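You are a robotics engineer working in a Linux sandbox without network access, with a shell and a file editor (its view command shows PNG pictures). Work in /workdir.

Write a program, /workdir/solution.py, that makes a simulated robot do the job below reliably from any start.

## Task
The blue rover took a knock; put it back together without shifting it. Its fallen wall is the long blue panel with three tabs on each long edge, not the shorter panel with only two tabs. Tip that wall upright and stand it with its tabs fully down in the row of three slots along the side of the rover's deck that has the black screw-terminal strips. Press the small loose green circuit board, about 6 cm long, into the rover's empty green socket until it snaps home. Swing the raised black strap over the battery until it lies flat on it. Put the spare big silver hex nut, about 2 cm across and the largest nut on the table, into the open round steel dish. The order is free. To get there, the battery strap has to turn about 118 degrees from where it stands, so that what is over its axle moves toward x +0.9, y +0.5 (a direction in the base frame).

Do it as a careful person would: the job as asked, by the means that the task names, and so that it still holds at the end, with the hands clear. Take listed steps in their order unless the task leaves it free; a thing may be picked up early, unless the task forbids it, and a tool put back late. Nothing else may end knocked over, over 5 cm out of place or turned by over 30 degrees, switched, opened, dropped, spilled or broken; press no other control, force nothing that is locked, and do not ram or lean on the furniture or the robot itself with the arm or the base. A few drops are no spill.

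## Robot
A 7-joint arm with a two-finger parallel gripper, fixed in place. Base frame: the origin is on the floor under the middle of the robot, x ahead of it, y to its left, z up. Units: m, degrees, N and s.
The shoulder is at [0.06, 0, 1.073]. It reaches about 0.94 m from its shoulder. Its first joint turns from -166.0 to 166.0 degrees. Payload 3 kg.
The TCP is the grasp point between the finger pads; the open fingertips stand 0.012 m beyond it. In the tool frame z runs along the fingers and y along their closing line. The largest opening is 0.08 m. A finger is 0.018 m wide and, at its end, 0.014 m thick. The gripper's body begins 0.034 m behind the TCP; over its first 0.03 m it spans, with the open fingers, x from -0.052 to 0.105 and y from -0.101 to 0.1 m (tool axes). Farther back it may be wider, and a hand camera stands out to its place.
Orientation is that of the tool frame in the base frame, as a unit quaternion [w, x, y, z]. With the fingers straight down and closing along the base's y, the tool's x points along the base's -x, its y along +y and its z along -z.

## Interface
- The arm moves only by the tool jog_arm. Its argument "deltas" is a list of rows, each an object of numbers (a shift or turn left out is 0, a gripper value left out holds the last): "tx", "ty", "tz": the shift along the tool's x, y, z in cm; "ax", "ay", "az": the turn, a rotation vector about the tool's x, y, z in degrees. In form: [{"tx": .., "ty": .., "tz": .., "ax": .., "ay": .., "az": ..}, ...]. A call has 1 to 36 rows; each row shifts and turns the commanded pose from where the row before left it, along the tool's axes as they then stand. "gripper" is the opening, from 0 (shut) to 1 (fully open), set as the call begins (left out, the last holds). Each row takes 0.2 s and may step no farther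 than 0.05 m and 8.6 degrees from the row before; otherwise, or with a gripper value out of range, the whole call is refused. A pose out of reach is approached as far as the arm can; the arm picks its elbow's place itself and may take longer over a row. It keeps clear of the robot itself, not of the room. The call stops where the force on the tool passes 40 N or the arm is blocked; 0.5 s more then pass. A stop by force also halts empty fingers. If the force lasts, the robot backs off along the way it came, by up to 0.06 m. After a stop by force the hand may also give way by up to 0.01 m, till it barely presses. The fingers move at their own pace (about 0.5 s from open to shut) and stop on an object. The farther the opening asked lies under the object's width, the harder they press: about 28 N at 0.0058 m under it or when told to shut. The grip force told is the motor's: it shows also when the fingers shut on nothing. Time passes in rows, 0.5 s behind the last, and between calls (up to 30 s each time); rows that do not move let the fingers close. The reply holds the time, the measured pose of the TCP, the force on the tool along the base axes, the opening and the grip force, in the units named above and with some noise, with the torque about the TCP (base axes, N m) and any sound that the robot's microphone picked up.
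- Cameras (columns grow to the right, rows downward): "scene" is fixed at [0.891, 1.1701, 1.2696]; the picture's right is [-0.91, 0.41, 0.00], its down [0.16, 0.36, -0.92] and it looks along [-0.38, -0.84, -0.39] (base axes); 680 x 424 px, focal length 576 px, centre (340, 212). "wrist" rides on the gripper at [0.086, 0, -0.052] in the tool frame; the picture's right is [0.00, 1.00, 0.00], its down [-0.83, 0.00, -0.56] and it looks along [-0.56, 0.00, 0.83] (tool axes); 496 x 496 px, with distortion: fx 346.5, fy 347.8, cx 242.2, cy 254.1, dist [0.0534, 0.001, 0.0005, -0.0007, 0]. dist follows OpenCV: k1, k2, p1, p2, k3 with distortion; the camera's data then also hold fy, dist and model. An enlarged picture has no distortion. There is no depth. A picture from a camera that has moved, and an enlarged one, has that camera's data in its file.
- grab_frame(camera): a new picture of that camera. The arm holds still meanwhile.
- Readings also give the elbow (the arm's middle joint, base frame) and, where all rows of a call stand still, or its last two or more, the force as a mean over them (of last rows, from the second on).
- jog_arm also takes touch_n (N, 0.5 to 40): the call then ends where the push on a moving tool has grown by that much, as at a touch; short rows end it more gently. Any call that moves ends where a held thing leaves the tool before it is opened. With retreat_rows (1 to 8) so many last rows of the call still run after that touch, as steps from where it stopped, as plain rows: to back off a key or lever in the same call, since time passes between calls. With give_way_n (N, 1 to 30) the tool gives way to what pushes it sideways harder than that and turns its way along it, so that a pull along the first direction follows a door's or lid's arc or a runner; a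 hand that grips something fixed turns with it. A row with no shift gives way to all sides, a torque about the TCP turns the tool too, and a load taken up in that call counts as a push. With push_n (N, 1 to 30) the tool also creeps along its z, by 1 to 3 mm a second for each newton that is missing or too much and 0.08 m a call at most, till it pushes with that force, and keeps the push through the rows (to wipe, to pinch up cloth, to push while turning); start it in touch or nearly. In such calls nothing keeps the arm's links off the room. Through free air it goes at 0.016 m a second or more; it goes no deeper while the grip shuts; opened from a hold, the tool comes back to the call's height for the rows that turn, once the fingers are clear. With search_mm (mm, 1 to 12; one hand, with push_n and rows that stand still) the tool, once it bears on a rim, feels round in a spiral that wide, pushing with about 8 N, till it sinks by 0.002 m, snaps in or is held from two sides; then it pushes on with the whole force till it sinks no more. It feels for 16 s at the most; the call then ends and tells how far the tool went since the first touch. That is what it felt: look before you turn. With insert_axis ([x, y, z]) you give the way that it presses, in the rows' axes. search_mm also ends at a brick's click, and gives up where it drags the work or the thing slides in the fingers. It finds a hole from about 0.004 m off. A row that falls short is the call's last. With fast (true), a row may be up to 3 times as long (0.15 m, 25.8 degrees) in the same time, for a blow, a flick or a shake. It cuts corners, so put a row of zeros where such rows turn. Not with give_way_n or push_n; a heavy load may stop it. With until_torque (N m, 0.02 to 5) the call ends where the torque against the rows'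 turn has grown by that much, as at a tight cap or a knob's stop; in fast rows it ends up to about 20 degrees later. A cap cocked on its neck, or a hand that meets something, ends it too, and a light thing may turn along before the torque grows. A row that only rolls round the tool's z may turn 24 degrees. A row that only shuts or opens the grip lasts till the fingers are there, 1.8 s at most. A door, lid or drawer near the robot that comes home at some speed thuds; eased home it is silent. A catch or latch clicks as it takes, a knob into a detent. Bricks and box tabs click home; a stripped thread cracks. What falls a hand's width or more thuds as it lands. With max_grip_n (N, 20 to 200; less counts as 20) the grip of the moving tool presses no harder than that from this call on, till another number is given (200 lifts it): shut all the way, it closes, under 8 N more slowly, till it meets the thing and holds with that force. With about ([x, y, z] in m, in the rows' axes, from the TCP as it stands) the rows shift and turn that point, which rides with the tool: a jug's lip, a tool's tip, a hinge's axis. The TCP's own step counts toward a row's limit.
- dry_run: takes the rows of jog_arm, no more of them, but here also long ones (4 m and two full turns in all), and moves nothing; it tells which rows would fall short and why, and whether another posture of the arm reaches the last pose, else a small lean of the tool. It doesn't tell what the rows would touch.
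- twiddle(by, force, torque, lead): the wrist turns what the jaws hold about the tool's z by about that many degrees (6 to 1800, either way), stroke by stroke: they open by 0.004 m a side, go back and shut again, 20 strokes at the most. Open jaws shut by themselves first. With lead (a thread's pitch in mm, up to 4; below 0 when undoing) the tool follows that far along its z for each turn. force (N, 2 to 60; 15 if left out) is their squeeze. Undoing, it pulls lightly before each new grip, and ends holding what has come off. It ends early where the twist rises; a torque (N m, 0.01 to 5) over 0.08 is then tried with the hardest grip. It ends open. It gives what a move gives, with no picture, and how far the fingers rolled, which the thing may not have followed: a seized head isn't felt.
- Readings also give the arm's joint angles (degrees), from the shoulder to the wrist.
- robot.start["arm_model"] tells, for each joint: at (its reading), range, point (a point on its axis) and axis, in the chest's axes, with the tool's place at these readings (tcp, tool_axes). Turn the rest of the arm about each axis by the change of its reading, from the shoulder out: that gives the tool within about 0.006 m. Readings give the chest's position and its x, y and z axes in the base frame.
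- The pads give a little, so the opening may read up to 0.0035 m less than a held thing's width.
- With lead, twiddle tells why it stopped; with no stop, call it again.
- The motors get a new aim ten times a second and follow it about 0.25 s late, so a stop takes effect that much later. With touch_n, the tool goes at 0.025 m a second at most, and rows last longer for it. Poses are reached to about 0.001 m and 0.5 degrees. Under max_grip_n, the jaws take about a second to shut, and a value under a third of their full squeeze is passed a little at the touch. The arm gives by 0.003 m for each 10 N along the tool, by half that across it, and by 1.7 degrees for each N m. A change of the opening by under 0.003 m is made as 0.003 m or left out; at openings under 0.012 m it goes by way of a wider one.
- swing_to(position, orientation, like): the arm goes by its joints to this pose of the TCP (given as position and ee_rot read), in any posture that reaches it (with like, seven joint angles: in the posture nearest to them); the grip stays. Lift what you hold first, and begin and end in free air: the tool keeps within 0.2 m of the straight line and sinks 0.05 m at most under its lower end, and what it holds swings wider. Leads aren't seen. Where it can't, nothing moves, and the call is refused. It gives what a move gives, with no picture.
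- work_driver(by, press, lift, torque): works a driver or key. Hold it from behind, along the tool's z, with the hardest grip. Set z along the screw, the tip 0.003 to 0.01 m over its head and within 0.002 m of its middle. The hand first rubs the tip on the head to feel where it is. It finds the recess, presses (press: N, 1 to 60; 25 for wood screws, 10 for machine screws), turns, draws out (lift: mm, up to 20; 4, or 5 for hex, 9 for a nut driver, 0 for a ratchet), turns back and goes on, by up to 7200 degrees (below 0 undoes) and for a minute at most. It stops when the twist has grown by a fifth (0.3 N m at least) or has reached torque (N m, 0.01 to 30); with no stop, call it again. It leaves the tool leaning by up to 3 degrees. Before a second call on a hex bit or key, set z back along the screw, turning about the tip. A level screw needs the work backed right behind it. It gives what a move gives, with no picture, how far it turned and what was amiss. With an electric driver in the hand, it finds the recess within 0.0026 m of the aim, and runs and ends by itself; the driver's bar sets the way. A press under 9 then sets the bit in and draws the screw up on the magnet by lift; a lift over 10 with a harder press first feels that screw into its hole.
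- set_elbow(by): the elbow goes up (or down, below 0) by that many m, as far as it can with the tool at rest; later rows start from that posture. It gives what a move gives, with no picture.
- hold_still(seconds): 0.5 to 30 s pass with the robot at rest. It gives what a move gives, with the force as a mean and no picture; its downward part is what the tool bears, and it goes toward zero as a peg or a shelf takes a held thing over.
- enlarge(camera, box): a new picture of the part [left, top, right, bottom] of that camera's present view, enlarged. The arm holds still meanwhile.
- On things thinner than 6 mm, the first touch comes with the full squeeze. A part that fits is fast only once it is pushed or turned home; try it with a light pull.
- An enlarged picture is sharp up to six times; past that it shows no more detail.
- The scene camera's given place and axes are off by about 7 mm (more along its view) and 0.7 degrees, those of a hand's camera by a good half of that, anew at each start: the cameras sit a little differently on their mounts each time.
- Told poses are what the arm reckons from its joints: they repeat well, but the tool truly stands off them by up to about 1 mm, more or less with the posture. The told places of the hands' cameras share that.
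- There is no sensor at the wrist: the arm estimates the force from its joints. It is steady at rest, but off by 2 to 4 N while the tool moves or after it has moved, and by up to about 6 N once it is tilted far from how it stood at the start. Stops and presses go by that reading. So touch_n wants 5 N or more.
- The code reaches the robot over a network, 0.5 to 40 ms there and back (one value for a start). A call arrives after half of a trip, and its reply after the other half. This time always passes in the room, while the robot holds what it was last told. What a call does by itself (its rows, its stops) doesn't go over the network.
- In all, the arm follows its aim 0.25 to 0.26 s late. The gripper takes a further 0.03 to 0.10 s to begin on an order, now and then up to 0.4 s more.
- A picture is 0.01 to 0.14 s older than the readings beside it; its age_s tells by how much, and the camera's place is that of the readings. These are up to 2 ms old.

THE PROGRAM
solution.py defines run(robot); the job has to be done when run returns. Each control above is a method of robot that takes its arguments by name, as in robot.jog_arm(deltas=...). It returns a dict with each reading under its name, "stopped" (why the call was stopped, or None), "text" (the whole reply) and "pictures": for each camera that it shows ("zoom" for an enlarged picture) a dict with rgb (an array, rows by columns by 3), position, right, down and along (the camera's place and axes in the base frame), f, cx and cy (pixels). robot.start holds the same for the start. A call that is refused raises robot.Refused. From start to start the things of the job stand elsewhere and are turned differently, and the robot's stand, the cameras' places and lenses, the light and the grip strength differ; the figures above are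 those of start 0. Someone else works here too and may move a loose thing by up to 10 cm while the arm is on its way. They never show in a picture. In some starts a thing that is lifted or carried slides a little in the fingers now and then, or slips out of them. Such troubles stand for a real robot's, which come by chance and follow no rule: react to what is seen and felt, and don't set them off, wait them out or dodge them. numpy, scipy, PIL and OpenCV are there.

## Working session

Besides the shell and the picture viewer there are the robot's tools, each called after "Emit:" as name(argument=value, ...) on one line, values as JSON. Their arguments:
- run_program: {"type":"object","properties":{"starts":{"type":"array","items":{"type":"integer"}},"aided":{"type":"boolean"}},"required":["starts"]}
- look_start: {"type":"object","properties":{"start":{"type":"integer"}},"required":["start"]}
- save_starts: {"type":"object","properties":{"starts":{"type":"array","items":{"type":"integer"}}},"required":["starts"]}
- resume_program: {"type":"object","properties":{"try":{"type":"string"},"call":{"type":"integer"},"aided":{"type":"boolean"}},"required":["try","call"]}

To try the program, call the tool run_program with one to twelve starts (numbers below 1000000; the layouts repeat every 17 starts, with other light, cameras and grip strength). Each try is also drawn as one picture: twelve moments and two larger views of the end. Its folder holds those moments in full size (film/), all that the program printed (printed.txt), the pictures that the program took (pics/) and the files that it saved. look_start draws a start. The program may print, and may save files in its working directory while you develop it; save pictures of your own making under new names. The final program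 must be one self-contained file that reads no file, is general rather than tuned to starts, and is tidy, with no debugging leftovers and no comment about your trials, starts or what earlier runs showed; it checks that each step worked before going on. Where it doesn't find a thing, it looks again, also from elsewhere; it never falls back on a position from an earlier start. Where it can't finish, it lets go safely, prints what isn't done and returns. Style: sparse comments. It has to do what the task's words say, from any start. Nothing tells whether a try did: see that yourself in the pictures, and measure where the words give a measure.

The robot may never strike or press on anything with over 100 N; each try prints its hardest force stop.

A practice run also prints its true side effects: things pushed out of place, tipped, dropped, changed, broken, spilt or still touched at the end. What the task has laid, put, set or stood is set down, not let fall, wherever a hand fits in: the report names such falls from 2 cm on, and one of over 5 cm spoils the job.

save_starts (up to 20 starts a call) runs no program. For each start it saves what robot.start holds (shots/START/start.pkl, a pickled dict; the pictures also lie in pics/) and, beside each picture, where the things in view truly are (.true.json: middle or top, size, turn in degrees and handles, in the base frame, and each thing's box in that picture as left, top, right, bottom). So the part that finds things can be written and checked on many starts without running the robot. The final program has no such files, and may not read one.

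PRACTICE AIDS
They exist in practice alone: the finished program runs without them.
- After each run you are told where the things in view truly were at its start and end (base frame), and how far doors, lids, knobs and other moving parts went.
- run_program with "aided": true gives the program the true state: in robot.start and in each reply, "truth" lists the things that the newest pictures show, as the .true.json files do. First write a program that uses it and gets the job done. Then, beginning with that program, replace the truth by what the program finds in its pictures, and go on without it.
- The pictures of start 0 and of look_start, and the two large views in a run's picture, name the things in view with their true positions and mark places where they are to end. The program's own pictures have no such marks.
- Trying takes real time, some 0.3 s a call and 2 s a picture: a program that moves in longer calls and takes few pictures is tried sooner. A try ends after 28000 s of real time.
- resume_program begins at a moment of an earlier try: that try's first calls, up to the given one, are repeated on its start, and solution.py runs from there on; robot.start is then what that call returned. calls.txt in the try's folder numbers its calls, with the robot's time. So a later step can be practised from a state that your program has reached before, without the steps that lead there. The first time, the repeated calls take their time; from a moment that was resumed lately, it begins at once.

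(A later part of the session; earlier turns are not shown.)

Emit:
run_program(starts=[1,2,3,4,5,6,7,9], aided=true)

```text
start 1: the program ran to its end; ended at 262 s after 319 calls; force stops 0; side effects: module tipped; picture: runs/032_start1/film.png
truly, at the start (base frame, m): slotted wall panel middle [0.269, 0.518, 0.746], turned -60.0 degrees; far deck slots top [0.508, 0.282, 0.812], turned 120.0 degrees; rover chassis middle [0.574, 0.429, 0.805], turned 120.0 degrees; battery strap middle [0.61, 0.269, 0.88], turned to 120.0 degrees (shut -3.0, open 170.0); nut middle [0.403, 0.615, 0.744], turned 135.0 degrees; steel parts dish middle [0.332, 0.709, 0.752], turned 137.0 degrees; motor nut middle [0.573, 0.241, 0.827], turned 120.0 degrees; motor nut middle [0.595, 0.254, 0.827], turned 120.0 degrees; motor nut middle [0.587, 0.214, 0.827], turned 120.0 degrees; rover battery middle [0.636, 0.307, 0.839], turned 120.0 degrees; motor nut middle [0.611, 0.226, 0.827], turned 120.0 degrees
truly, at the end (base frame, m): slotted wall panel middle [0.269, 0.518, 0.746], turned -60.0 degrees; far deck slots top [0.508, 0.282, 0.812], turned 120.0 degrees; rover chassis middle [0.574, 0.429, 0.805], turned 120.0 degrees; battery strap middle [0.61, 0.269, 0.88], turned to 120.0 degrees (shut -3.0, open 170.0); nut middle [0.331, 0.708, 0.751], turned 134.0 degrees; steel parts dish middle [0.332, 0.709, 0.752], turned 138.0 degrees; caster nut middle [0.601, 0.425, 0.827], turned 120.0 degrees; caster nut middle [0.553, 0.397, 0.827], turned 120.0 degrees; rover battery middle [0.636, 0.307, 0.839], turned 120.0 degrees; controller module middle [0.523, 0.525, 0.742], turned -92.0 degrees; motor nut middle [0.595, 0.254, 0.827], turned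 120.0 degrees; timber stand middle [0.63, 0.321, 0.776], turned 120.0 degrees; motor nut middle [0.573, 0.241, 0.827], turned 120.0 degrees; mandrel card middle [0.713, 0.582, 0.742], turned 136.0 degrees; cutting bit card middle [0.735, 0.538, 0.743], turned 136.0 degrees; glue gun switch middle [0.716, 0.695, 0.773], slid to 0.0 (shut 0.0, open 0.008)
truly, parts that move: battery strap turns from -3 (shut) to 170 (open) degrees: 120 at the start, 120 to 120 on the way, 120 at the end; drive wheel turns from 0 (shut) to 360 (open) degrees: 0 at the start, 0 to 0 on the way, 0 at the end; test button slides from 0 (shut) to 1 (open) mm: -0 at the start, -0 to -0 on the way, -0 at the end; brass wool slides from 0 (shut) to 11 (open) mm: -0 at the start, -0 to -0 on the way, -0 at the end; work lamp switch slides from 0 (shut) to 8 (open) mm: 8 at the start, 8 to 8 on the way, 8 at the end; reverse switch slides from 0 (shut) to 3 (open) mm: 0 at the start, 0 to 0 on the way, 0 at the end; light switch slides from 0 (shut) to 3 (open) mm: 0 at the start, 0 to 0 on the way, 0 at the end; glue gun trigger slides from 0 (shut) to 8 (open) mm: -0 at the start, -0 to -0 on the way, -0 at the end
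T: forced drop of nut at 364 [ 71. 372. -36.]
T: the nut has left its place [ 73. 357. -26.]
None
T: forced drop of board at 143 [135. 135.  58.]
 board False [134.7 134.9  45.7] z [0. 0. 1.] true (array([134.1, 202. , -82.5]), -122, 179)
T: there is no way to the board [203. 343. 223.]
 board False [134.1 202.6 -84.2] z [0. 0. 1.] true (array([134.1, 202. , -82.5]), -122, 179)
T: there is no way to the board [126. 246. 222.]
 board False [134.7 202.5 -84.2] z [0. 0. 1.] true (array([134.1, 202. , -82.5]), -122, 179)
T: there is no way to the board [144. 160. 222.]
 board False [134.1 202.4 -84.2] z [0. 0. 1.] true (array([134.1, 202. , -82.5]), -122, 179)
T: there is no way to the board [143. 160. 222.]
 board False [134.7 202.8 -84.2] z [0. 0. 1.] true (array([134.1, 202. , -82.5]), -122, 179)
T: there is no way to the board [143. 162. 222.]
 board False [134.  203.1 -84.2] z [0. 0. 1.] true (array([134.1, 202. , -82.5]), -122, 179)
T: there is no way to the board [142. 161. 222.]
 board False [134.1 203.2 -84.2] z [0. 0. 1.] true (array([134.1, 202. , -82.5]), -122, 179)
T: there is no way to the board [143. 160. 222.]
there is no way to the board

start 2: the program ran to its end; ended at 458 s after 486 calls; force stops 0; side effects: none; picture: runs/032_start2/film.png
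truly, at the start (base frame, m): slotted wall panel middle [0.198, 0.518, 0.746], turned -60.0 degrees; rover chassis middle [0.504, 0.429, 0.805], turned 120.0 degrees; battery strap middle [0.54, 0.269, 0.88], turned to 120.0 degrees (shut -3.0, open 170.0); nut middle [0.332, 0.615, 0.744], turned 135.0 degrees; steel parts dish middle [0.283, 0.72, 0.752], turned -36.0 degrees; motor nut middle [0.517, 0.214, 0.827], turned 120.0 degrees; motor nut middle [0.503, 0.241, 0.827], turned 120.0 degrees; motor nut middle [0.54, 0.226, 0.827], turned 120.0 degrees; motor nut middle [0.524, 0.254, 0.827], turned 120.0 degrees; drive wheel middle [0.484, 0.212, 0.778], turned to 0.0 degrees (shut 0.0, open 360.0); balance board middle [0.59, 0.032, 0.744], turned 135.0 degrees; balance wire middle [0.622, 0.156, 0.798]; balance wire middle [0.625, 0.157, 0.799]; balance wire middle [0.627, 0.158, 0.798]; balance wire middle [0.63, 0.16, 0.798]; balance board lead middle [0.624, 0.003, 0.746]
truly, at the end (base frame, m): slotted wall panel middle [0.198, 0.518, 0.746], turned -60.0 degrees; rover chassis middle [0.504, 0.429, 0.805], turned 120.0 degrees; battery strap middle [0.54, 0.269, 0.88], turned to 120.0 degrees (shut -3.0, open 170.0); nut middle [0.285, 0.745, 0.751], turned 117.0 degrees; steel parts dish middle [0.283, 0.72, 0.752], turned -36.0 degrees; battery return lead middle [0.675, 0.166, 0.796]; battery power lead middle [0.666, 0.16, 0.799]; main switch middle [0.845, 0.152, 0.774], slid to 0.0 (shut 0.0, open 0.01); balance wire middle [0.63, 0.16, 0.798]; balance wire middle [0.627, 0.158, 0.798]; start button middle [0.704, 0.013, 0.788], slid to -0.0 (shut 0.0, open 0.002); balance wire middle [0.625, 0.157, 0.799]; switch box middle [0.831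, 0.166, 0.755], turned 135.0 degrees; balance wire middle [0.622, 0.156, 0.798]; cell button middle [0.822, 0.066, 0.759], slid to -0.0 (shut 0.0, open 0.002); charger mode switch middle [0.733, -0.016, 0.789], slid to 0.0 (shut 0.0, open 0.01)
truly, parts that move: battery strap turns from -3 (shut) to 170 (open) degrees: 120 at the start, 120 to 120 on the way, 120 at the end; drive wheel turns from 0 (shut) to 360 (open) degrees: 0 at the start, 0 to 0 on the way, 0 at the end; test button slides from 0 (shut) to 1 (open) mm: -0 at the start, -0 to -0 on the way, -0 at the end; brass wool slides from 0 (shut) to 11 (open) mm: -0 at the start, -0 to -0 on the way, -0 at the end; work lamp switch slides from 0 (shut) to 8 (open) mm: 8 at the start, 8 to 8 on the way, 8 at the end; reverse switch slides from 0 (shut) to 3 (open) mm: 0 at the start, 0 to 0 on the way, 0 at the end; light switch slides from 0 (shut) to 3 (open) mm: 0 at the start, 0 to 0 on the way, 0 at the end; glue gun trigger slides from 0 (shut) to 8 (open) mm: -0 at the start, -0 to -0 on the way, -0 at the end
T: forced drop of nut at 429 [ 87. 437. -35.]
None
T: forced drop of board at 174 [123. 166.  58.]
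 board False [123.9 165.7  45.6] z [-0.  0.  1.] true (array([ 57. ,  91.8, -82.3]), 110, 0)
T: the board was not found [ 231. -308.  218.]
 board False [123.9 165.7  45.6] z [-0.  0.  1.] true (array([ 57. ,  91.8, -82.3]), 110, 0)
T: the board was not found [ 231. -307.  217.]
 board False [123.9 165.7  45.6] z [-0.  0.  1.] true (array([ 57. ,  91.8, -82.3]), 110, 0)
T: the board was not found [ 232. -309.  218.]
 board False [123.9 165.7  45.6] z [-0.  0.  1.] true (array([ 57. ,  91.8, -82.3]), 110, 0)
T: the board was not found [ 231. -308.  217.]
 board False [123.9 165.7  45.6] z [-0.  0.  1.] true (array([ 57. ,  91.8, -82.3]), 110, 0)
T: the board was not found [ 231. -308.  217.]
 board False [123.9 165.7  45.6] z [-0.  0.  1.] true (array([ 57. ,  91.8, -82.3]), 110, 0)
T: the board was not found [ 231. -308.  216.]
 board False [123.9 165.7  45.6] z [-0.  0.  1.] true (array([ 57. ,  91.8, -82.3]), 110, 0)
T: the board was not found [ 230. -308.  217.]
the board was not found

start 3: the program ran to its end; ended at 245 s after 261 calls; force stops 0; side effects: none; picture: runs/032_start3/film.png
truly, at the start (base frame, m): slotted wall panel middle [0.269, 0.447, 0.746], turned -60.0 degrees; far deck slots top [0.508, 0.211, 0.812], turned 120.0 degrees; rover chassis middle [0.574, 0.358, 0.805], turned 120.0 degrees; battery strap middle [0.61, 0.198, 0.88], turned to 120.0 degrees (shut -3.0, open 170.0); nut middle [0.403, 0.544, 0.744], turned 135.0 degrees; steel parts dish middle [0.359, 0.651, 0.752], turned -41.0 degrees; work lamp switch middle [0.113, 0.515, 0.774], slid to 0.008 (shut 0.0, open 0.008); alcohol pad tin middle [0.184, 0.651, 0.749], turned 135.0 degrees; work lamp cord middle [0.077, 0.63, 0.754]; work lamp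 plug middle [-0.002, 0.641, 0.782], turned 135.0 degrees; brass wool middle [0.17, 0.735, 0.76], slid to -0.0 (shut 0.0, open 0.011); brass wool pot middle [0.17, 0.735, 0.752], turned 135.0 degrees; nail brush middle [0.297, 0.735, 0.757], turned -155.0 degrees; soldering station plug middle [-0.076, 0.716, 0.782], turned 135.0 degrees; controller module middle [0.446, 0.474, 0.742], turned 135.0 degrees; wire offcut middle [0.379, 0.716, 0.741], turned -116.0 degrees
truly, at the end (base frame, m): slotted wall panel middle [0.269, 0.447, 0.746], turned -60.0 degrees; rover chassis middle [0.574, 0.358, 0.805], turned 120.0 degrees; battery strap middle [0.61, 0.198, 0.88], turned to 120.0 degrees (shut -3.0, open 170.0); nut middle [0.358, 0.651, 0.751], turned 135.0 degrees; steel parts dish middle [0.359, 0.651, 0.752], turned -41.0 degrees; caster nut middle [0.553, 0.326, 0.827], turned 120.0 degrees; caster nut middle [0.601, 0.354, 0.827], turned 120.0 degrees; rover battery middle [0.636, 0.236, 0.839], turned 120.0 degrees; controller module middle [0.495, 0.439, 0.742], turned 131.0 degrees; timber stand middle [0.63, 0.251, 0.776], turned 120.0 degrees; motor nut middle [0.573, 0.17, 0.827], turned 120.0 degrees; mandrel card middle [0.713, 0.511, 0.742], turned 136.0 degrees; drive wheel middle [0.555, 0.142, 0.778], turned to 0.0 degrees (shut 0.0, open 360.0); cutting bit card middle [0.735, 0.468, 0.743], turned 136.0 degrees; drive wheel middle [0.764, 0.259, 0.778], turned to 0.0 degrees (shut 0.0, open 360.0); glue gun switch middle [0.716, 0.624, 0.773], slid to 0.0 (shut 0.0, open 0.008)
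truly, parts that move: battery strap turns from -3 (shut) to 170 (open) degrees: 120 at the start, 120 to 120 on the way, 120 at the end; work lamp switch slides from 0 (shut) to 8 (open) mm: 8 at the start, 8 to 8 on the way, 8 at the end; brass wool slides from 0 (shut) to 11 (open) mm: -0 at the start, -0 to -0 on the way, -0 at the end; drive wheel turns from 0 (shut) to 360 (open) degrees: 0 at the start, 0 to 0 on the way, 0 at the end; drive wheel turns from 0 (shut) to 360 (open) degrees: 0 at the start, 0 to 0 on the way, 0 at the end; drive wheel turns from 0 (shut) to 360 (open) degrees: 0 at the start, 0 to 0 on the way, 0 at the end; test button slides from 0 (shut) to 1 (open) mm: -0 at the start, -0 to -0 on the way, -0 at the end; reverse switch slides from 0 (shut) to 3 (open) mm: 0 at the start, 0 to 0 on the way, 0 at the end
T: forced drop of nut at 350 [ 81. 358. -35.]
None
T: forced drop of board at 197 [111. 190.  57.]
 board True [104.1 203.5 -84.2] z [0.01 0.   1.  ] true (array([104.6, 202.9, -82.6]), 100, 0)
T: there is no way to the board [113. 163. 210.]
 board True [104.2 203.8 -82.6] z [ 0.01 -0.    1.  ] true (array([104.6, 202.9, -82.6]), 100, 0)
T: there is no way to the board [112. 163. 208.]
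 board True [104.6 203.7 -84.6] z [0. 0. 1.] true (array([104.6, 202.9, -82.6]), 100, 0)
T: there is no way to the board [113. 163. 209.]
 board True [104.6 203.4 -84.3] z [0. 0. 1.] true (array([104.6, 202.9, -82.6]), 100, 0)
T: there is no way to the board [114. 163. 210.]
 board True [104.4 203.7 -84.3] z [ 0. -0.  1.] true (array([104.6, 202.9, -82.6]), 100, 0)
T: there is no way to the board [113. 163. 210.]
 board True [104.3 203.5 -84.3] z [0.01 0.   1.  ] true (array([104.6, 202.9, -82.6]), 100, 0)
T: there is no way to the board [112. 163. 210.]
 board True [104.2 203.9 -83.1] z [ 0.01 -0.01  1.  ] true (array([104.6, 202.9, -82.6]), 100, 0)
T: there is no way to the board [113. 164. 208.]
there is no way to the board

start 4: the program ran to its end; ended at 226 s after 228 calls; force stops 0; side effects: module tipped; picture: runs/032_start4/film.png
truly, at the start (base frame, m): slotted wall panel middle [0.269, 0.447, 0.746], turned -60.0 degrees; rover chassis middle [0.574, 0.358, 0.805], turned 120.0 degrees; battery strap middle [0.61, 0.198, 0.88], turned to 120.0 degrees (shut -3.0, open 170.0); nut middle [0.403, 0.544, 0.744], turned 135.0 degrees; steel parts dish middle [0.324, 0.622, 0.752], turned 137.0 degrees; motor nut middle [0.587, 0.143, 0.827], turned 120.0 degrees; motor nut middle [0.611, 0.155, 0.827], turned 120.0 degrees; motor nut middle [0.573, 0.17, 0.827], turned 120.0 degrees; motor nut middle [0.595, 0.183, 0.827], turned 120.0 degrees; drive wheel middle [0.555, 0.142, 0.778], turned to 0.0 degrees (shut 0.0, open 360.0); balance wire middle [0.693, 0.085, 0.798]; balance wire middle [0.696, 0.086, 0.799]; balance wire middle [0.698, 0.088, 0.798]; balance wire middle [0.701, 0.089, 0.798]; rover battery middle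 [0.636, 0.236, 0.839], turned 120.0 degrees; balance board middle [0.661, -0.039, 0.744], turned 135.0 degrees
truly, at the end (base frame, m): slotted wall panel middle [0.269, 0.447, 0.746], turned -60.0 degrees; far deck slots top [0.508, 0.211, 0.812], turned 120.0 degrees; rover chassis middle [0.574, 0.358, 0.805], turned 120.0 degrees; battery strap middle [0.61, 0.198, 0.88], turned to 120.0 degrees (shut -3.0, open 170.0); nut middle [0.324, 0.62, 0.751], turned -145.0 degrees; steel parts dish middle [0.324, 0.622, 0.752], turned 137.0 degrees; controller module middle [0.579, 0.38, 0.844], turned 107.0 degrees; test button middle [0.577, 0.333, 0.835], slid to -0.0 (shut 0.0, open 0.001); caster nut middle [0.601, 0.354, 0.827], turned 120.0 degrees; caster nut middle [0.553, 0.326, 0.827], turned 120.0 degrees; rover battery middle [0.636, 0.236, 0.839], turned 120.0 degrees; motor nut middle [0.708, 0.245, 0.827], turned 120.0 degrees; timber stand middle [0.63, 0.251, 0.776], turned 120.0 degrees; motor nut middle [0.595, 0.183, 0.827], turned 120.0 degrees; motor nut middle [0.732, 0.258, 0.827], turned 120.0 degrees; motor nut middle [0.573, 0.17, 0.827], turned 120.0 degrees
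truly, parts that move: battery strap turns from -3 (shut) to 170 (open) degrees: 120 at the start, 120 to 120 on the way, 120 at the end; drive wheel turns from 0 (shut) to 360 (open) degrees: 0 at the start, 0 to 0 on the way, 0 at the end; test button slides from 0 (shut) to 1 (open) mm: -0 at the start, -0 to -0 on the way, -0 at the end; brass wool slides from 0 (shut) to 11 (open) mm: -0 at the start, -0 to -0 on the way, -0 at the end; work lamp switch slides from 0 (shut) to 8 (open) mm: 8 at the start, 8 to 8 on the way, 8 at the end; reverse switch slides from 0 (shut) to 3 (open) mm: 0 at the start, 0 to 0 on the way, 0 at the end; light switch slides from 0 (shut) to 3 (open) mm: 0 at the start, 0 to 0 on the way, 0 at the end; glue gun trigger slides from 0 (shut) to 8 (open) mm: -0 at the start, -0 to -0 on the way, -0 at the end
T: forced drop of nut at 403 [ 58. 411. -35.]
None
T: forced drop of board at 97 [157.  90.  57.]
 board True [146.6 109.4  16.9] z [-0.33  0.5   0.8 ] true (array([146.9, 110.5,  19.2]), 77, 39)
T: there is no way to the board [141. 129. 168.]
 board True [146.3 109.5  17.3] z [-0.32  0.51  0.8 ] true (array([146.9, 110.5,  19.2]), 77, 39)
T: there is no way to the board [141. 128. 164.]
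 board True [146.4 109.5  16.5] z [-0.29  0.5   0.82] true (array([146.9, 110.5,  19.2]), 77, 39)
T: there is no way to the board [140. 129. 168.]
 board True [146.3 109.6  17. ] z [-0.3   0.52  0.8 ] true (array([146.9, 110.5,  19.2]), 77, 39)
T: there is no way to the board [140. 129. 170.]
 board True [146.3 109.4  17.2] z [-0.31  0.52  0.8 ] true (array([146.9, 110.5,  19.2]), 77, 39)
T: there is no way to the board [141. 128. 168.]
 board True [146.4 109.8  17.5] z [-0.32  0.52  0.79] true (array([146.9, 110.5,  19.2]), 77, 39)
T: there is no way to the board [140. 130. 170.]
 board True [146.3 109.5  16.8] z [-0.3   0.51  0.81] true (array([146.9, 110.5,  19.2]), 77, 39)
T: there is no way to the board [141. 129. 173.]
there is no way to the board

start 5: the program ran to its end; ended at 247 s after 264 calls; force stops 0; side effects: none; picture: runs/032_start5/film.png
truly, at the start (base frame, m): slotted wall panel middle [0.234, 0.482, 0.746], turned -60.0 degrees; rover chassis middle [0.539, 0.393, 0.805], turned 120.0 degrees; battery strap middle [0.575, 0.234, 0.88], turned to 120.0 degrees (shut -3.0, open 170.0); nut middle [0.368, 0.58, 0.744], turned 135.0 degrees; steel parts dish middle [0.32, 0.685, 0.752], turned 142.0 degrees; motor nut middle [0.552, 0.179, 0.827], turned 120.0 degrees; motor nut middle [0.538, 0.205, 0.827], turned 120.0 degrees; motor nut middle [0.575, 0.19, 0.827], turned 120.0 degrees; motor nut middle [0.559, 0.219, 0.827], turned 120.0 degrees; drive wheel middle [0.52, 0.177, 0.778], turned to 0.0 degrees (shut 0.0, open 360.0); balance wire middle [0.657, 0.121, 0.798]; balance wire middle [0.66, 0.121, 0.799]; balance board middle [0.626, -0.004, 0.744], turned 135.0 degrees; balance wire middle [0.663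, 0.123, 0.798]; balance wire middle [0.665, 0.124, 0.798]; balance board lead middle [0.66, -0.032, 0.746]
truly, at the end (base frame, m): slotted wall panel middle [0.234, 0.482, 0.746], turned -60.0 degrees; rover chassis middle [0.539, 0.393, 0.805], turned 120.0 degrees; battery strap middle [0.575, 0.234, 0.88], turned to 120.0 degrees (shut -3.0, open 170.0); nut middle [0.32, 0.684, 0.751], turned 135.0 degrees; steel parts dish middle [0.319, 0.685, 0.752], turned 142.0 degrees; caster nut middle [0.518, 0.361, 0.827], turned 120.0 degrees; caster nut middle [0.566, 0.389, 0.827], turned 120.0 degrees; rover battery middle [0.6, 0.271, 0.839], turned 120.0 degrees; controller module middle [0.447, 0.484, 0.742], turned 132.0 degrees; timber stand middle [0.595, 0.286, 0.776], turned 120.0 degrees; motor nut middle [0.538, 0.205, 0.827], turned 120.0 degrees; mandrel card middle [0.678, 0.547, 0.742], turned 136.0 degrees; cutting bit card middle [0.7, 0.503, 0.743], turned 136.0 degrees; drive wheel middle [0.52, 0.177, 0.778], turned to 0.0 degrees (shut 0.0, open 360.0); glue gun switch middle [0.681, 0.66, 0.773], slid to 0.0 (shut 0.0, open 0.008); cordless glue gun middle [0.684, 0.64, 0.754], turned 96.0 degrees
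truly, parts that move: battery strap turns from -3 (shut) to 170 (open) degrees: 120 at the start, 120 to 120 on the way, 120 at the end; drive wheel turns from 0 (shut) to 360 (open) degrees: 0 at the start, 0 to 0 on the way, 0 at the end; test button slides from 0 (shut) to 1 (open) mm: -0 at the start, -0 to -0 on the way, -0 at the end; work lamp switch slides from 0 (shut) to 8 (open) mm: 8 at the start, 8 to 8 on the way, 8 at the end; brass wool slides from 0 (shut) to 11 (open) mm: -0 at the start, -0 to -0 on the way, -0 at the end; reverse switch slides from 0 (shut) to 3 (open) mm: 0 at the start, 0 to 0 on the way, 0 at the end; light switch slides from 0 (shut) to 3 (open) mm: 0 at the start, 0 to 0 on the way, 0 at the end; drive wheel turns from 0 (shut) to 360 (open) degrees: 0 at the start, 0 to 0 on the way, 0 at the end
T: forced drop of nut at 355 [ 77. 362. -36.]
None
T: forced drop of board at 212 [102. 205.  57.]
 board True [ 95.8 217.5 -84.4] z [-0. -0.  1.] true (array([ 95.8, 216.9, -82.5]), 102, 0)
T: there is no way to the board [110. 177. 208.]
 board True [ 95.4 217.7 -84.3] z [ 0. -0.  1.] true (array([ 95.8, 216.9, -82.5]), 102, 0)
T: there is no way to the board [110. 177. 208.]
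 board True [ 95.6 217.9 -84.1] z [ 0. -0.  1.] true (array([ 95.8, 216.9, -82.5]), 102, 0)
T: there is no way to the board [110. 177. 208.]
 board True [ 95.8 217.3 -85.7] z [0.   0.01 1.  ] true (array([ 95.8, 216.9, -82.5]), 102, 0)
T: there is no way to the board [110. 176. 208.]
 board True [ 96.  217.3 -85.2] z [-0.  0.  1.] true (array([ 95.8, 216.9, -82.5]), 102, 0)
T: there is no way to the board [110. 177. 209.]
 board True [ 95.5 217.4 -84.2] z [ 0. -0.  1.] true (array([ 95.8, 216.9, -82.5]), 102, 0)
T: there is no way to the board [111. 177. 209.]
 board True [ 95.5 217.9 -84.1] z [0.01 0.   1.  ] true (array([ 95.8, 216.9, -82.5]), 102, 0)
T: there is no way to the board [110. 178. 208.]
there is no way to the board

start 6: the program ran to its end; ended at 503 s after 513 calls; force stops 0; side effects: none; picture: runs/032_start6/film.png
truly, at the start (base frame, m): slotted wall panel middle [0.269, 0.447, 0.746], turned -60.0 degrees; far deck slots top [0.508, 0.211, 0.812], turned 120.0 degrees; rover chassis middle [0.574, 0.358, 0.805], turned 120.0 degrees; battery strap middle [0.61, 0.198, 0.88], turned to 120.0 degrees (shut -3.0, open 170.0); nut middle [0.403, 0.544, 0.744], turned 135.0 degrees; steel parts dish middle [0.34, 0.633, 0.752], turned 50.0 degrees; rover battery middle [0.636, 0.236, 0.839], turned 120.0 degrees; motor nut middle [0.573, 0.17, 0.827], turned 120.0 degrees; motor nut middle [0.595, 0.183, 0.827], turned 120.0 degrees; motor nut middle [0.587, 0.143, 0.827], turned 120.0 degrees; motor nut middle [0.611, 0.155, 0.827], turned 120.0 degrees; timber stand middle [0.63, 0.251, 0.776], turned 120.0 degrees; drive wheel middle [0.555, 0.142, 0.778], turned to 0.0 degrees (shut 0.0, open 360.0); motor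 nut middle [0.708, 0.245, 0.827], turned 120.0 degrees; motor nut middle [0.732, 0.258, 0.827], turned 120.0 degrees; motor nut middle [0.724, 0.218, 0.827], turned 120.0 degrees
truly, at the end (base frame, m): slotted wall panel middle [0.269, 0.447, 0.746], turned -60.0 degrees; rover chassis middle [0.576, 0.358, 0.805], turned 120.0 degrees; battery strap middle [0.61, 0.198, 0.88], turned to 120.0 degrees (shut -3.0, open 170.0); nut middle [0.34, 0.633, 0.751], turned 137.0 degrees; steel parts dish middle [0.34, 0.633, 0.752], turned 50.0 degrees; battery power lead middle [0.737, 0.088, 0.799]; battery return lead middle [0.745, 0.095, 0.796]; start button middle [0.774, -0.057, 0.788], slid to -0.0 (shut 0.0, open 0.002); charger mode switch middle [0.804, -0.087, 0.789], slid to 0.0 (shut 0.0, open 0.01); balance wire middle [0.7, 0.089, 0.798]; balance wire middle [0.698, 0.087, 0.798]; balance wire middle [0.695, 0.086, 0.799]; balance wire middle [0.692, 0.085, 0.798]; main switch middle [0.916, 0.081, 0.774], slid to 0.0 (shut 0.0, open 0.01); charge current dial middle [0.834, -0.115, 0.793], turned to 0.0 degrees (shut 0.0, open 180.0); cell button middle [0.893, -0.005, 0.759], slid to -0.0 (shut 0.0, open 0.002)
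truly, parts that move: battery strap turns from -3 (shut) to 170 (open) degrees: 120 at the start, 120 to 120 on the way, 120 at the end; drive wheel turns from 0 (shut) to 360 (open) degrees: 0 at the start, 0 to 0 on the way, 0 at the end; test button slides from 0 (shut) to 1 (open) mm: -0 at the start, -0 to -0 on the way, -0 at the end; brass wool slides from 0 (shut) to 11 (open) mm: -0 at the start, -0 to -0 on the way, -0 at the end; work lamp switch slides from 0 (shut) to 8 (open) mm: 8 at the start, 8 to 8 on the way, 8 at the end; reverse switch slides from 0 (shut) to 3 (open) mm: 0 at the start, 0 to 0 on the way, 0 at the end; light switch slides from 0 (shut) to 3 (open) mm: 0 at the start, 0 to 0 on the way, 0 at the end; glue gun trigger slides from 0 (shut) to 8 (open) mm: -0 at the start, -0 to -0 on the way, -0 at the end
T: the nut has left its place [ 79. 341. -27.]
T: forced drop of nut at 398 [ 94. 405. -36.]
None
T: forced drop of board at 79 [166.  71.  56.]
 board False [166.2  73.1  45.5] z [-0.  0.  1.] true (array([146.5, 113.5,  14.8]), 105, 32)
T: the board was not found [ 186. -319.  213.]
 board False [166.2  73.1  45.5] z [-0.  0.  1.] true (array([146.5, 113.5,  14.8]), 105, 32)
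T: the board was not found [ 187. -319.  213.]
 board False [166.2  73.1  45.5] z [-0.  0.  1.] true (array([146.5, 113.5,  14.8]), 105, 32)
T: the board was not found [ 186. -319.  213.]
 board False [166.2  73.1  45.5] z [-0.  0.  1.] true (array([146.5, 113.5,  14.8]), 105, 32)
T: the board was not found [ 187. -318.  212.]
 board False [166.2  73.1  45.5] z [-0.  0.  1.] true (array([146.5, 113.5,  14.8]), 105, 32)
T: the board was not found [ 186. -319.  213.]
 board False [166.2  73.1  45.5] z [-0.  0.  1.] true (array([146.5, 113.5,  14.8]), 105, 32)
T: the board was not found [ 186. -320.  213.]
 board False [166.2  73.1  45.5] z [-0.  0.  1.] true (array([146.5, 113.5,  14.8]), 105, 32)
T: the board was not found [ 187. -320.  213.]
the board was not found

start 7: the program ran to its end; ended at 231 s after 288 calls; force stops 0; side effects: module tipped; picture: runs/032_start7/film.png
truly, at the start (base frame, m): slotted wall panel middle [0.198, 0.447, 0.746], turned -60.0 degrees; far deck slots top [0.438, 0.211, 0.812], turned 120.0 degrees; rover chassis middle [0.504, 0.358, 0.805], turned 120.0 degrees; battery strap middle [0.54, 0.198, 0.88], turned to 120.0 degrees (shut -3.0, open 170.0); nut middle [0.332, 0.544, 0.744], turned 135.0 degrees; steel parts dish middle [0.238, 0.606, 0.752], turned -43.0 degrees; motor nut middle [0.503, 0.17, 0.827], turned 120.0 degrees; motor nut middle [0.517, 0.143, 0.827], turned 120.0 degrees; motor nut middle [0.524, 0.183, 0.827], turned 120.0 degrees; motor nut middle [0.54, 0.155, 0.827], turned 120.0 degrees; rover battery middle [0.565, 0.236, 0.839], turned 120.0 degrees; drive wheel middle [0.484, 0.142, 0.778], turned to 0.0 degrees (shut 0.0, open 360.0); caster nut middle [0.482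, 0.326, 0.827], turned 120.0 degrees; balance wire middle [0.622, 0.085, 0.798]; motor nut middle [0.637, 0.245, 0.827], turned 120.0 degrees; balance wire middle [0.625, 0.086, 0.799]
truly, at the end (base frame, m): slotted wall panel middle [0.198, 0.447, 0.746], turned -60.0 degrees; rover chassis middle [0.504, 0.358, 0.805], turned 120.0 degrees; battery strap middle [0.54, 0.198, 0.88], turned to 120.0 degrees (shut -3.0, open 170.0); nut middle [0.238, 0.606, 0.751], turned 135.0 degrees; steel parts dish middle [0.238, 0.606, 0.752], turned -43.0 degrees; caster nut middle [0.482, 0.326, 0.827], turned 120.0 degrees; caster nut middle [0.53, 0.354, 0.827], turned 120.0 degrees; rover battery middle [0.565, 0.236, 0.839], turned 120.0 degrees; motor nut middle [0.524, 0.183, 0.827], turned 120.0 degrees; controller module middle [0.435, 0.432, 0.742], turned 142.0 degrees; motor nut middle [0.503, 0.17, 0.827], turned 120.0 degrees; timber stand middle [0.559, 0.251, 0.776], turned 120.0 degrees; mandrel card middle [0.642, 0.511, 0.742], turned 136.0 degrees; drive wheel middle [0.484, 0.142, 0.778], turned to 0.0 degrees (shut 0.0, open 360.0); cutting bit card middle [0.664, 0.468, 0.743], turned 136.0 degrees; drive wheel middle [0.693, 0.259, 0.778], turned to 0.0 degrees (shut 0.0, open 360.0)
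truly, parts that move: battery strap turns from -3 (shut) to 170 (open) degrees: 120 at the start, 120 to 120 on the way, 120 at the end; drive wheel turns from 0 (shut) to 360 (open) degrees: 0 at the start, 0 to 0 on the way, 0 at the end; test button slides from 0 (shut) to 1 (open) mm: -0 at the start, -0 to -0 on the way, -0 at the end; work lamp switch slides from 0 (shut) to 8 (open) mm: 8 at the start, 8 to 8 on the way, 8 at the end; brass wool slides from 0 (shut) to 11 (open) mm: -0 at the start, -0 to -0 on the way, -0 at the end; reverse switch slides from 0 (shut) to 3 (open) mm: 0 at the start, 0 to 0 on the way, 0 at the end; light switch slides from 0 (shut) to 3 (open) mm: 0 at the start, 0 to 0 on the way, 0 at the end; drive wheel turns from 0 (shut) to 360 (open) degrees: 0 at the start, 0 to 0 on the way, 0 at the end
T: forced drop of nut at 391 [ 48. 398. -34.]
None
T: forced drop of board at 189 [114. 181.  57.]
 board False [114.4 180.3  45.9] z [-0.    0.01  1.  ] true (array([108.8, 191.9, -83.2]), 112, 179)
T: there is no way to the board [121. 136. 210.]
 board False [108.1 191.7 -84.2] z [0. 0. 1.] true (array([108.8, 191.9, -83.2]), 112, 179)
T: there is no way to the board [117. 149. 210.]
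 board False [107.8 192.5 -84.2] z [0. 0. 1.] true (array([108.8, 191.9, -83.2]), 112, 179)
T: there is no way to the board [116. 150. 210.]
 board False [108.3 192.7 -84.2] z [0. 0. 1.] true (array([108.8, 191.9, -83.2]), 112, 179)
T: there is no way to the board [ 52. 406. 210.]
 board False [108.  191.2 -84.2] z [0. 0. 1.] true (array([108.8, 191.9, -83.2]), 112, 179)
T: there is no way to the board [116. 147. 209.]
 board False [108.6 192.2 -84.2] z [0. 0. 1.] true (array([108.8, 191.9, -83.2]), 112, 179)
T: there is no way to the board [117. 148. 209.]
 board False [108.5 192.8 -84.2] z [0. 0. 1.] true (array([108.8, 191.9, -83.2]), 112, 179)
T: there is no way to the board [117. 149. 209.]
there is no way to the board

start 9: the program ran to its end; ended at 336 s after 370 calls; force stops 0; side effects: none; picture: runs/032_start9/film.png
truly, at the start (base frame, m): slotted wall panel middle [0.234, 0.482, 0.746], turned -60.0 degrees; far deck slots top [0.473, 0.246, 0.812], turned 120.0 degrees; rover chassis middle [0.539, 0.393, 0.805], turned 120.0 degrees; battery strap middle [0.575, 0.234, 0.88], turned to 120.0 degrees (shut -3.0, open 170.0); nut middle [0.368, 0.58, 0.744], turned 135.0 degrees; steel parts dish middle [0.317, 0.68, 0.752], turned -137.0 degrees; work lamp switch middle [0.078, 0.55, 0.774], slid to 0.008 (shut 0.0, open 0.008); alcohol pad tin middle [0.148, 0.686, 0.749], turned 135.0 degrees; work lamp cord middle [0.041, 0.665, 0.754]; work lamp plug middle [-0.037, 0.677, 0.782], turned 135.0 degrees; controller module middle [0.41, 0.509, 0.742], turned 135.0 degrees
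truly, at the end (base frame, m): slotted wall panel middle [0.234, 0.482, 0.746], turned -60.0 degrees; rover chassis middle [0.539, 0.393, 0.805], turned 120.0 degrees; battery strap middle [0.575, 0.234, 0.88], turned to 120.0 degrees (shut -3.0, open 170.0); steel parts dish middle [0.317, 0.68, 0.752], turned -137.0 degrees; caster nut middle [0.566, 0.389, 0.827], turned 120.0 degrees; caster nut middle [0.518, 0.361, 0.827], turned 120.0 degrees; controller module middle [0.531, 0.472, 0.749], turned 31.0 degrees; rover battery middle [0.6, 0.271, 0.839], turned 120.0 degrees; mandrel card middle [0.678, 0.547, 0.742], turned 136.0 degrees; timber stand middle [0.595, 0.286, 0.776], turned 120.0 degrees; glue gun switch middle [0.681, 0.66, 0.773], slid to 0.0 (shut 0.0, open 0.008); cordless glue gun middle [0.684, 0.64, 0.754], turned 96.0 degrees; glue gun trigger middle [0.681, 0.637, 0.755], slid to -0.0 (shut 0.0, open 0.008); motor nut middle [0.673, 0.281, 0.827], turned 120.0 degrees; cutting bit card middle [0.7, 0.503, 0.743], turned 136.0 degrees; motor nut middle [0.559, 0.219, 0.827], turned 120.0 degrees
truly, parts that move: battery strap turns from -3 (shut) to 170 (open) degrees: 120 at the start, 120 to 120 on the way, 120 at the end; work lamp switch slides from 0 (shut) to 8 (open) mm: 8 at the start, 8 to 8 on the way, 8 at the end; drive wheel turns from 0 (shut) to 360 (open) degrees: 0 at the start, 0 to 0 on the way, 0 at the end; drive wheel turns from 0 (shut) to 360 (open) degrees: 0 at the start, 0 to 0 on the way, 0 at the end; drive wheel turns from 0 (shut) to 360 (open) degrees: 0 at the start, 0 to 0 on the way, 0 at the end; test button slides from 0 (shut) to 1 (open) mm: -0 at the start, -0 to -0 on the way, -0 at the end;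 brass wool slides from 0 (shut) to 11 (open) mm: -0 at the start, -0 to -0 on the way, -0 at the end; glue gun trigger slides from 0 (shut) to 8 (open) mm: -0 at the start, -0 to -0 on the way, -0 at the end
T: forced drop of nut at 431 [ 83. 440. -35.]
None
T: forced drop of board at 150 [133. 143.  58.]
 board False [132.9 144.2  45.9] z [-0.  0.  1.] true (array([164.4, 165.3, -75.7]), 1, 14)
T: the board was not found [ 210. -313.  214.]
 board False [132.9 144.2  45.9] z [-0.  0.  1.] true (array([164.4, 165.3, -75.7]), 1, 14)
T: the board was not found [ 210. -313.  214.]
 board False [132.9 144.2  45.9] z [-0.  0.  1.] true (array([164.4, 165.3, -75.7]), 1, 14)
T: the board was not found [ 211. -312.  213.]
 board False [132.9 144.2  45.9] z [-0.  0.  1.] true (array([164.4, 165.3, -75.7]), 1, 14)
T: the board was not found [ 210. -312.  215.]
 board True [164.6 164.7 -78.5] z [-0.16  0.16  0.97] true (array([164.4, 165.3, -75.7]), 1, 14)
T: there is no way to the board [158. 181.  64.]
 board True [164.3 164.6 -78.3] z [-0.17  0.15  0.97] true (array([164.4, 165.3, -75.7]), 1, 14)
T: there is no way to the board [148. 222. 159.]
 board True [164.  164.3 -78.6] z [-0.16  0.16  0.97] true (array([164.4, 165.3, -75.7]), 1, 14)
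T: there is no way to the board [147. 221. 158.]
there is no way to the board
```

```bash
cd /workdir; ls; cat mk.sh; wc -l src/*; cat src/a_geom.py src/b_models.py
```

```text
all.txt
b_dry.py
ba.py
base.py
c0.py
dv.py
e1.py
e2.py
e3.py
e4.py
e5.py
e6.py
e7.py
e8.py
ed.py
ex.py
final.py
h_drop.py
h_wall.py
hooks.py
mk.sh
mont.py
old
pics
runs
shots
solution.py
src
start0
survey.py
t.py
t1.py
t2.py
t3.py
tw.py
v
vis.py
x1.py
x2.py
xb.py
#!/bin/sh
cd /workdir; cat src/*.py > final.py; cat final.py hooks.py > solution.py; python3 -m pyflakes final.py 2>/dev/null; python3 -c "import final"
   97 src/a_geom.py
  113 src/b_models.py
  316 src/c_vision.py
  172 src/d_arm.py
  513 src/e_job.py
 1211 total
"""Mends the rover: shuts its strap, stows the spare nut, seats the board and stands the wall.

Lengths are in mm and angles in degrees; only the robot's own calls use other units.
"""
from collections import namedtuple
from contextlib import suppress
from itertools import islice

import cv2
import numpy as np
from scipy.ndimage import gaussian_filter1d, map_coordinates
from scipy.optimize import least_squares
from scipy.spatial.transform import Rotation


class Trouble(Exception):
    """A step did not go as it should."""


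# ---------------------------------------------------------------- geometry

UP = np.array([0.0, 0.0, 1.0])


class Pose:
    def __init__(self, position=(0, 0, 0), axes=np.eye(3)):
        self.p, self.R = np.array(position, float), np.array(axes, float)

    def __call__(self, points):
        return np.asarray(points, float) @ self.R.T + self.p

    def __matmul__(self, other):
        return Pose(self(other.p), self.R @ other.R)

    def __add__(self, shift):
        return Pose(self.p + shift, self.R)

    def inverse(self):
        return Pose(-self.p @ self.R, self.R.T)

    def nudged(self, x=0, y=0, z=0, rx=0, ry=0, rz=0):
        """Shifted along and turned about its own axes."""
        return self @ Pose((x, y, z), Rotation.from_rotvec([rx, ry, rz], degrees=True).as_matrix())

    @property
    def yaw(self):
        return bearing(self.R[:, 0])

    @property
    def tilt(self):
        return np.degrees(np.arccos(min(1, abs(self.R[2, 2]))))

    @property
    def twist(self):
        return Rotation.from_matrix(self.R).as_rotvec(degrees=True)


def pointing(position, along, across):
    """Its y lies across, and its z as near to along as that allows."""
    x = np.cross(across, along)
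    x /= np.linalg.norm(x)
    return Pose(position, np.c_[x, across, np.cross(x, across)])


def level(position, yaw):
    return Pose(position).nudged(rz=yaw)


def bearing(vector):
    return np.degrees(np.arctan2(vector[1], vector[0]))


def wrap(angle):
    return (angle + 180) % 360 - 180


def apart(a, b):
    return np.linalg.norm(np.subtract(a, b)[..., :2], axis=-1)


def cross2(a, b):
    return a[..., 0] * b[..., 1] - a[..., 1] * b[..., 0]


def box(x0, x1, y0, y1):
    return np.array([(x0, y0), (x1, y0), (x1, y1), (x0, y1)], float)


def polygon(radius, sides):
    angles = 2 * np.pi * (np.arange(sides) + 0.5) / sides
    return radius * np.c_[np.cos(angles), np.sin(angles)]


def lattice(*ticks):
    return np.stack(np.meshgrid(*ticks), -1).reshape(-1, len(ticks))


# ---------------------------------------------------------------- shapes of the parts

# An edge is a row of (point, direction, kind); what its kind names lies to the left of its direction.
BLUE, GREEN, LIGHT, DARK, LINE, ANY = range(6)


def segment(start, end, kind, step):
    start, end = np.array(start, float), np.array(end, float)
    length = np.linalg.norm(end - start)
    count = max(1, round(length / step))
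    points = start + np.outer((np.arange(count) + 0.5) / count, end - start)
    return np.c_[points, np.tile((end - start) / length, (count, 1)), np.full(count, kind)]


def outline(corners, height, kind, step):
    ring = np.c_[corners, np.full(len(corners), height)]
    return np.vstack([segment(a, b, kind, step) for a, b in zip(ring, np.roll(ring, -1, 0))])


class Prism:
    """A flat part: its outline runs anticlockwise in xy, and z goes from -half to half."""

    def __init__(self, corners, half, kind, step, face=np.zeros((0, 7))):
        self.corners, self.half, self.face = np.array(corners, float), half, face
        self.points = np.vstack([np.c_[self.corners, np.full(len(corners), z)] for z in (-half, half)])
        self.edges = np.vstack([outline(self.corners, z, kind, step) for z in (-half, half)]
                               + [segment((*c, -half), (*c, half), kind, step) for c in self.corners])

    def blocks(self, eye, through):
        rays = through - eye
        slab = np.sort((np.array([-self.half, self.half]) - eye[2]) / (rays[:, 2:] + 1e-9)).clip(0)
        sides, offsets = np.roll(self.corners, -1, 0) - self.corners, self.corners - eye[:2]
        det = cross2(rays[:, None], sides) + 1e-9
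        depth, along = cross2(offsets, sides) / det, cross2(offsets, rays[:, None]) / det
        crossed = (along >= 0) & (along < 1) & (depth > slab[:, :1])
        return (crossed.sum(1) % 2 == 1) | (crossed & (depth < slab[:, 1:])).any(1)

    def __call__(self, eye):
        """The silhouette from the eye, with the marks on the upper face if that shows."""
        edges = self.edges.copy()
        side = np.cross(edges[:, 3:6], edges[:, :3] - eye)
        side *= 0.05 / (np.linalg.norm(side, axis=1, keepdims=True) + 1e-9)
        left, right = self.blocks(eye, edges[:, :3] + side), self.blocks(eye, edges[:, :3] - side)
        edges[right, 3:6] *= -1
        return np.vstack([edges[left != right], self.face[:len(self.face) * int(eye[2] > self.half)]])


# Rover axes: origin on the deck in the middle slot, x into the deck, y along the row of slots.
BENCH_HEIGHT, DECK_HEIGHT, SHEET = 740.0, 85.0, 12.7
DECK_MIDDLE, DECK_SIZE = np.array([128.5, -8.5, 0.0]), (283, 291)
DECK_CORNERS = lattice((-16, 273), (-157, 140), (-15, 0))
SLOTS = np.vstack([segment(start, end, BLUE, 1)
                   for y0, y1 in ((-87.8, -52.6), (-19.8, 19.5), (53.1, 86.4))
                   for start, end in (((5, y0, 0), (-6, y0, 0)), ((-6.8, y0, 0), (-6.8, y1, 0)),
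                                      ((-6, y1, 0), (5, y1, 0)))])
DECK_MARKS = np.vstack([
    outline([(8, -127.6), (242.5, -128.3), (243.2, 109.8), (7.2, 111.7)], 0, LINE, 4),
    outline(box(102.15, 143.2, -51.3, 28.1), 27.4, LIGHT, 2),
    segment((165.9, 10, 22.7), (165.9, 70, 22.7), LIGHT, 1.5),
    segment((192.2, 70, 22.7), (192.2, 10, 22.7), LIGHT, 1.5),
])
SEAT = Pose((179.1, 45.4, 23.7)).nudged(rz=-90)
STRAP_AXLE = np.array([97.0, -63.0, 28.0])


def rover_edges(eye):
    slots = SLOTS.copy()
    wall_shows = (np.cross(slots[:, 3:6], UP) * (eye - slots[:, :3])).sum(1) > 0
    slots[wall_shows, 6] = LIGHT
    return np.vstack([slots, DECK_MARKS])


# Wall axes: x along it, y from the tabs that go into the slots toward its top.
WALL = Prism([
    (-125, -23.3), (-92.5, -23.3), (-92.5, -36.2), (-60.5, -36.2), (-60.5, -23.3), (-25.7, -23.3),
    (-25.7, -36.2), (12, -36.2), (12, -23.3), (46.3, -23.3), (46.3, -36.2), (80, -36.2), (80, -23.3),
    (121.5, -23.3), (121.5, -9.7), (119, -9.7), (119, 14), (130.2, 14), (130.2, 25), (92.8, 25),
    (92.8, 36.5), (62.5, 36.5), (62.5, 25), (24.8, 25), (24.8, 36.5), (-11.8, 36.5), (-11.8, 25),
    (-50.3, 25), (-50.3, 36.5), (-80.3, 36.5), (-80.3, 25), (-117.7, 25), (-117.7, 13.5), (-131, 13.5),
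    (-131, -9.5), (-125, -9.5)], SHEET / 2, BLUE, 2)
WALL_FOOT, MIDDLE_TABS = 36.2, ((6.5, 26.5, 36.6), (-6.9, -24.8, 37.7))
WALL_HOME = Pose((-0.1, -6.8, 23.3), [(0, 0, -1), (-1, 0, 0), (0, 1, 0)])


def wall_top_edges(eye):
    edges = WALL(eye)
    return edges[edges[:, 1] > 20]


# Board axes: x toward its USB socket. The marks are its chip, its shield and that socket.
BOARD = Prism(box(-26.3, 26.3, -10.3, 10.3), 0.8, GREEN, 1, np.vstack([
    segment((-18.8, 4.5, 1.5), (-12.9, 4.5, 1.5), GREEN, 0.5),
    segment((-12.9, -4.5, 1.5), (-18.8, -4.5, 1.5), GREEN, 0.5),
    outline(box(-9.4, 0.4, -4.7, 4.5)[::-1], 3.1, GREEN, 1),
    segment((20.9, 3.8, 3.4), (25.5, 3.8, 3.4), GREEN, 0.5),
    segment((25.5, -4.3, 3.4), (20.9, -4.3, 3.4), GREEN, 0.5),
    segment((20.9, -4, 3.4), (20.9, 1, 3.4), GREEN, 0.5),
]))

BOARD_WIDTH, SHIELD, SHIELD_WIDTH = 20.6, np.array([-4.5, 0.0, 0.8]), 9.4

NUT_FLATS, NUT_HEIGHT, NUT_BORE = 16.9, 8.0, 4.3
NUT = Prism(polygon(NUT_FLATS / 3 ** 0.5, 6), NUT_HEIGHT / 2 - 0.7, ANY, 1,
            outline(polygon(NUT_BORE, 20), NUT_HEIGHT / 2, ANY, 1))

DISH_RADIUS, DISH_HEIGHT, DISH_FLOOR = 44.5, 23.0, 7.0
DISH_RINGS = np.vstack([outline(polygon(DISH_RADIUS, 90), DISH_HEIGHT, ANY, 3), outline(polygon(30.5, 30), DISH_FLOOR, ANY, 6)])


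def dish_edges(eye):
    return DISH_RINGS
```

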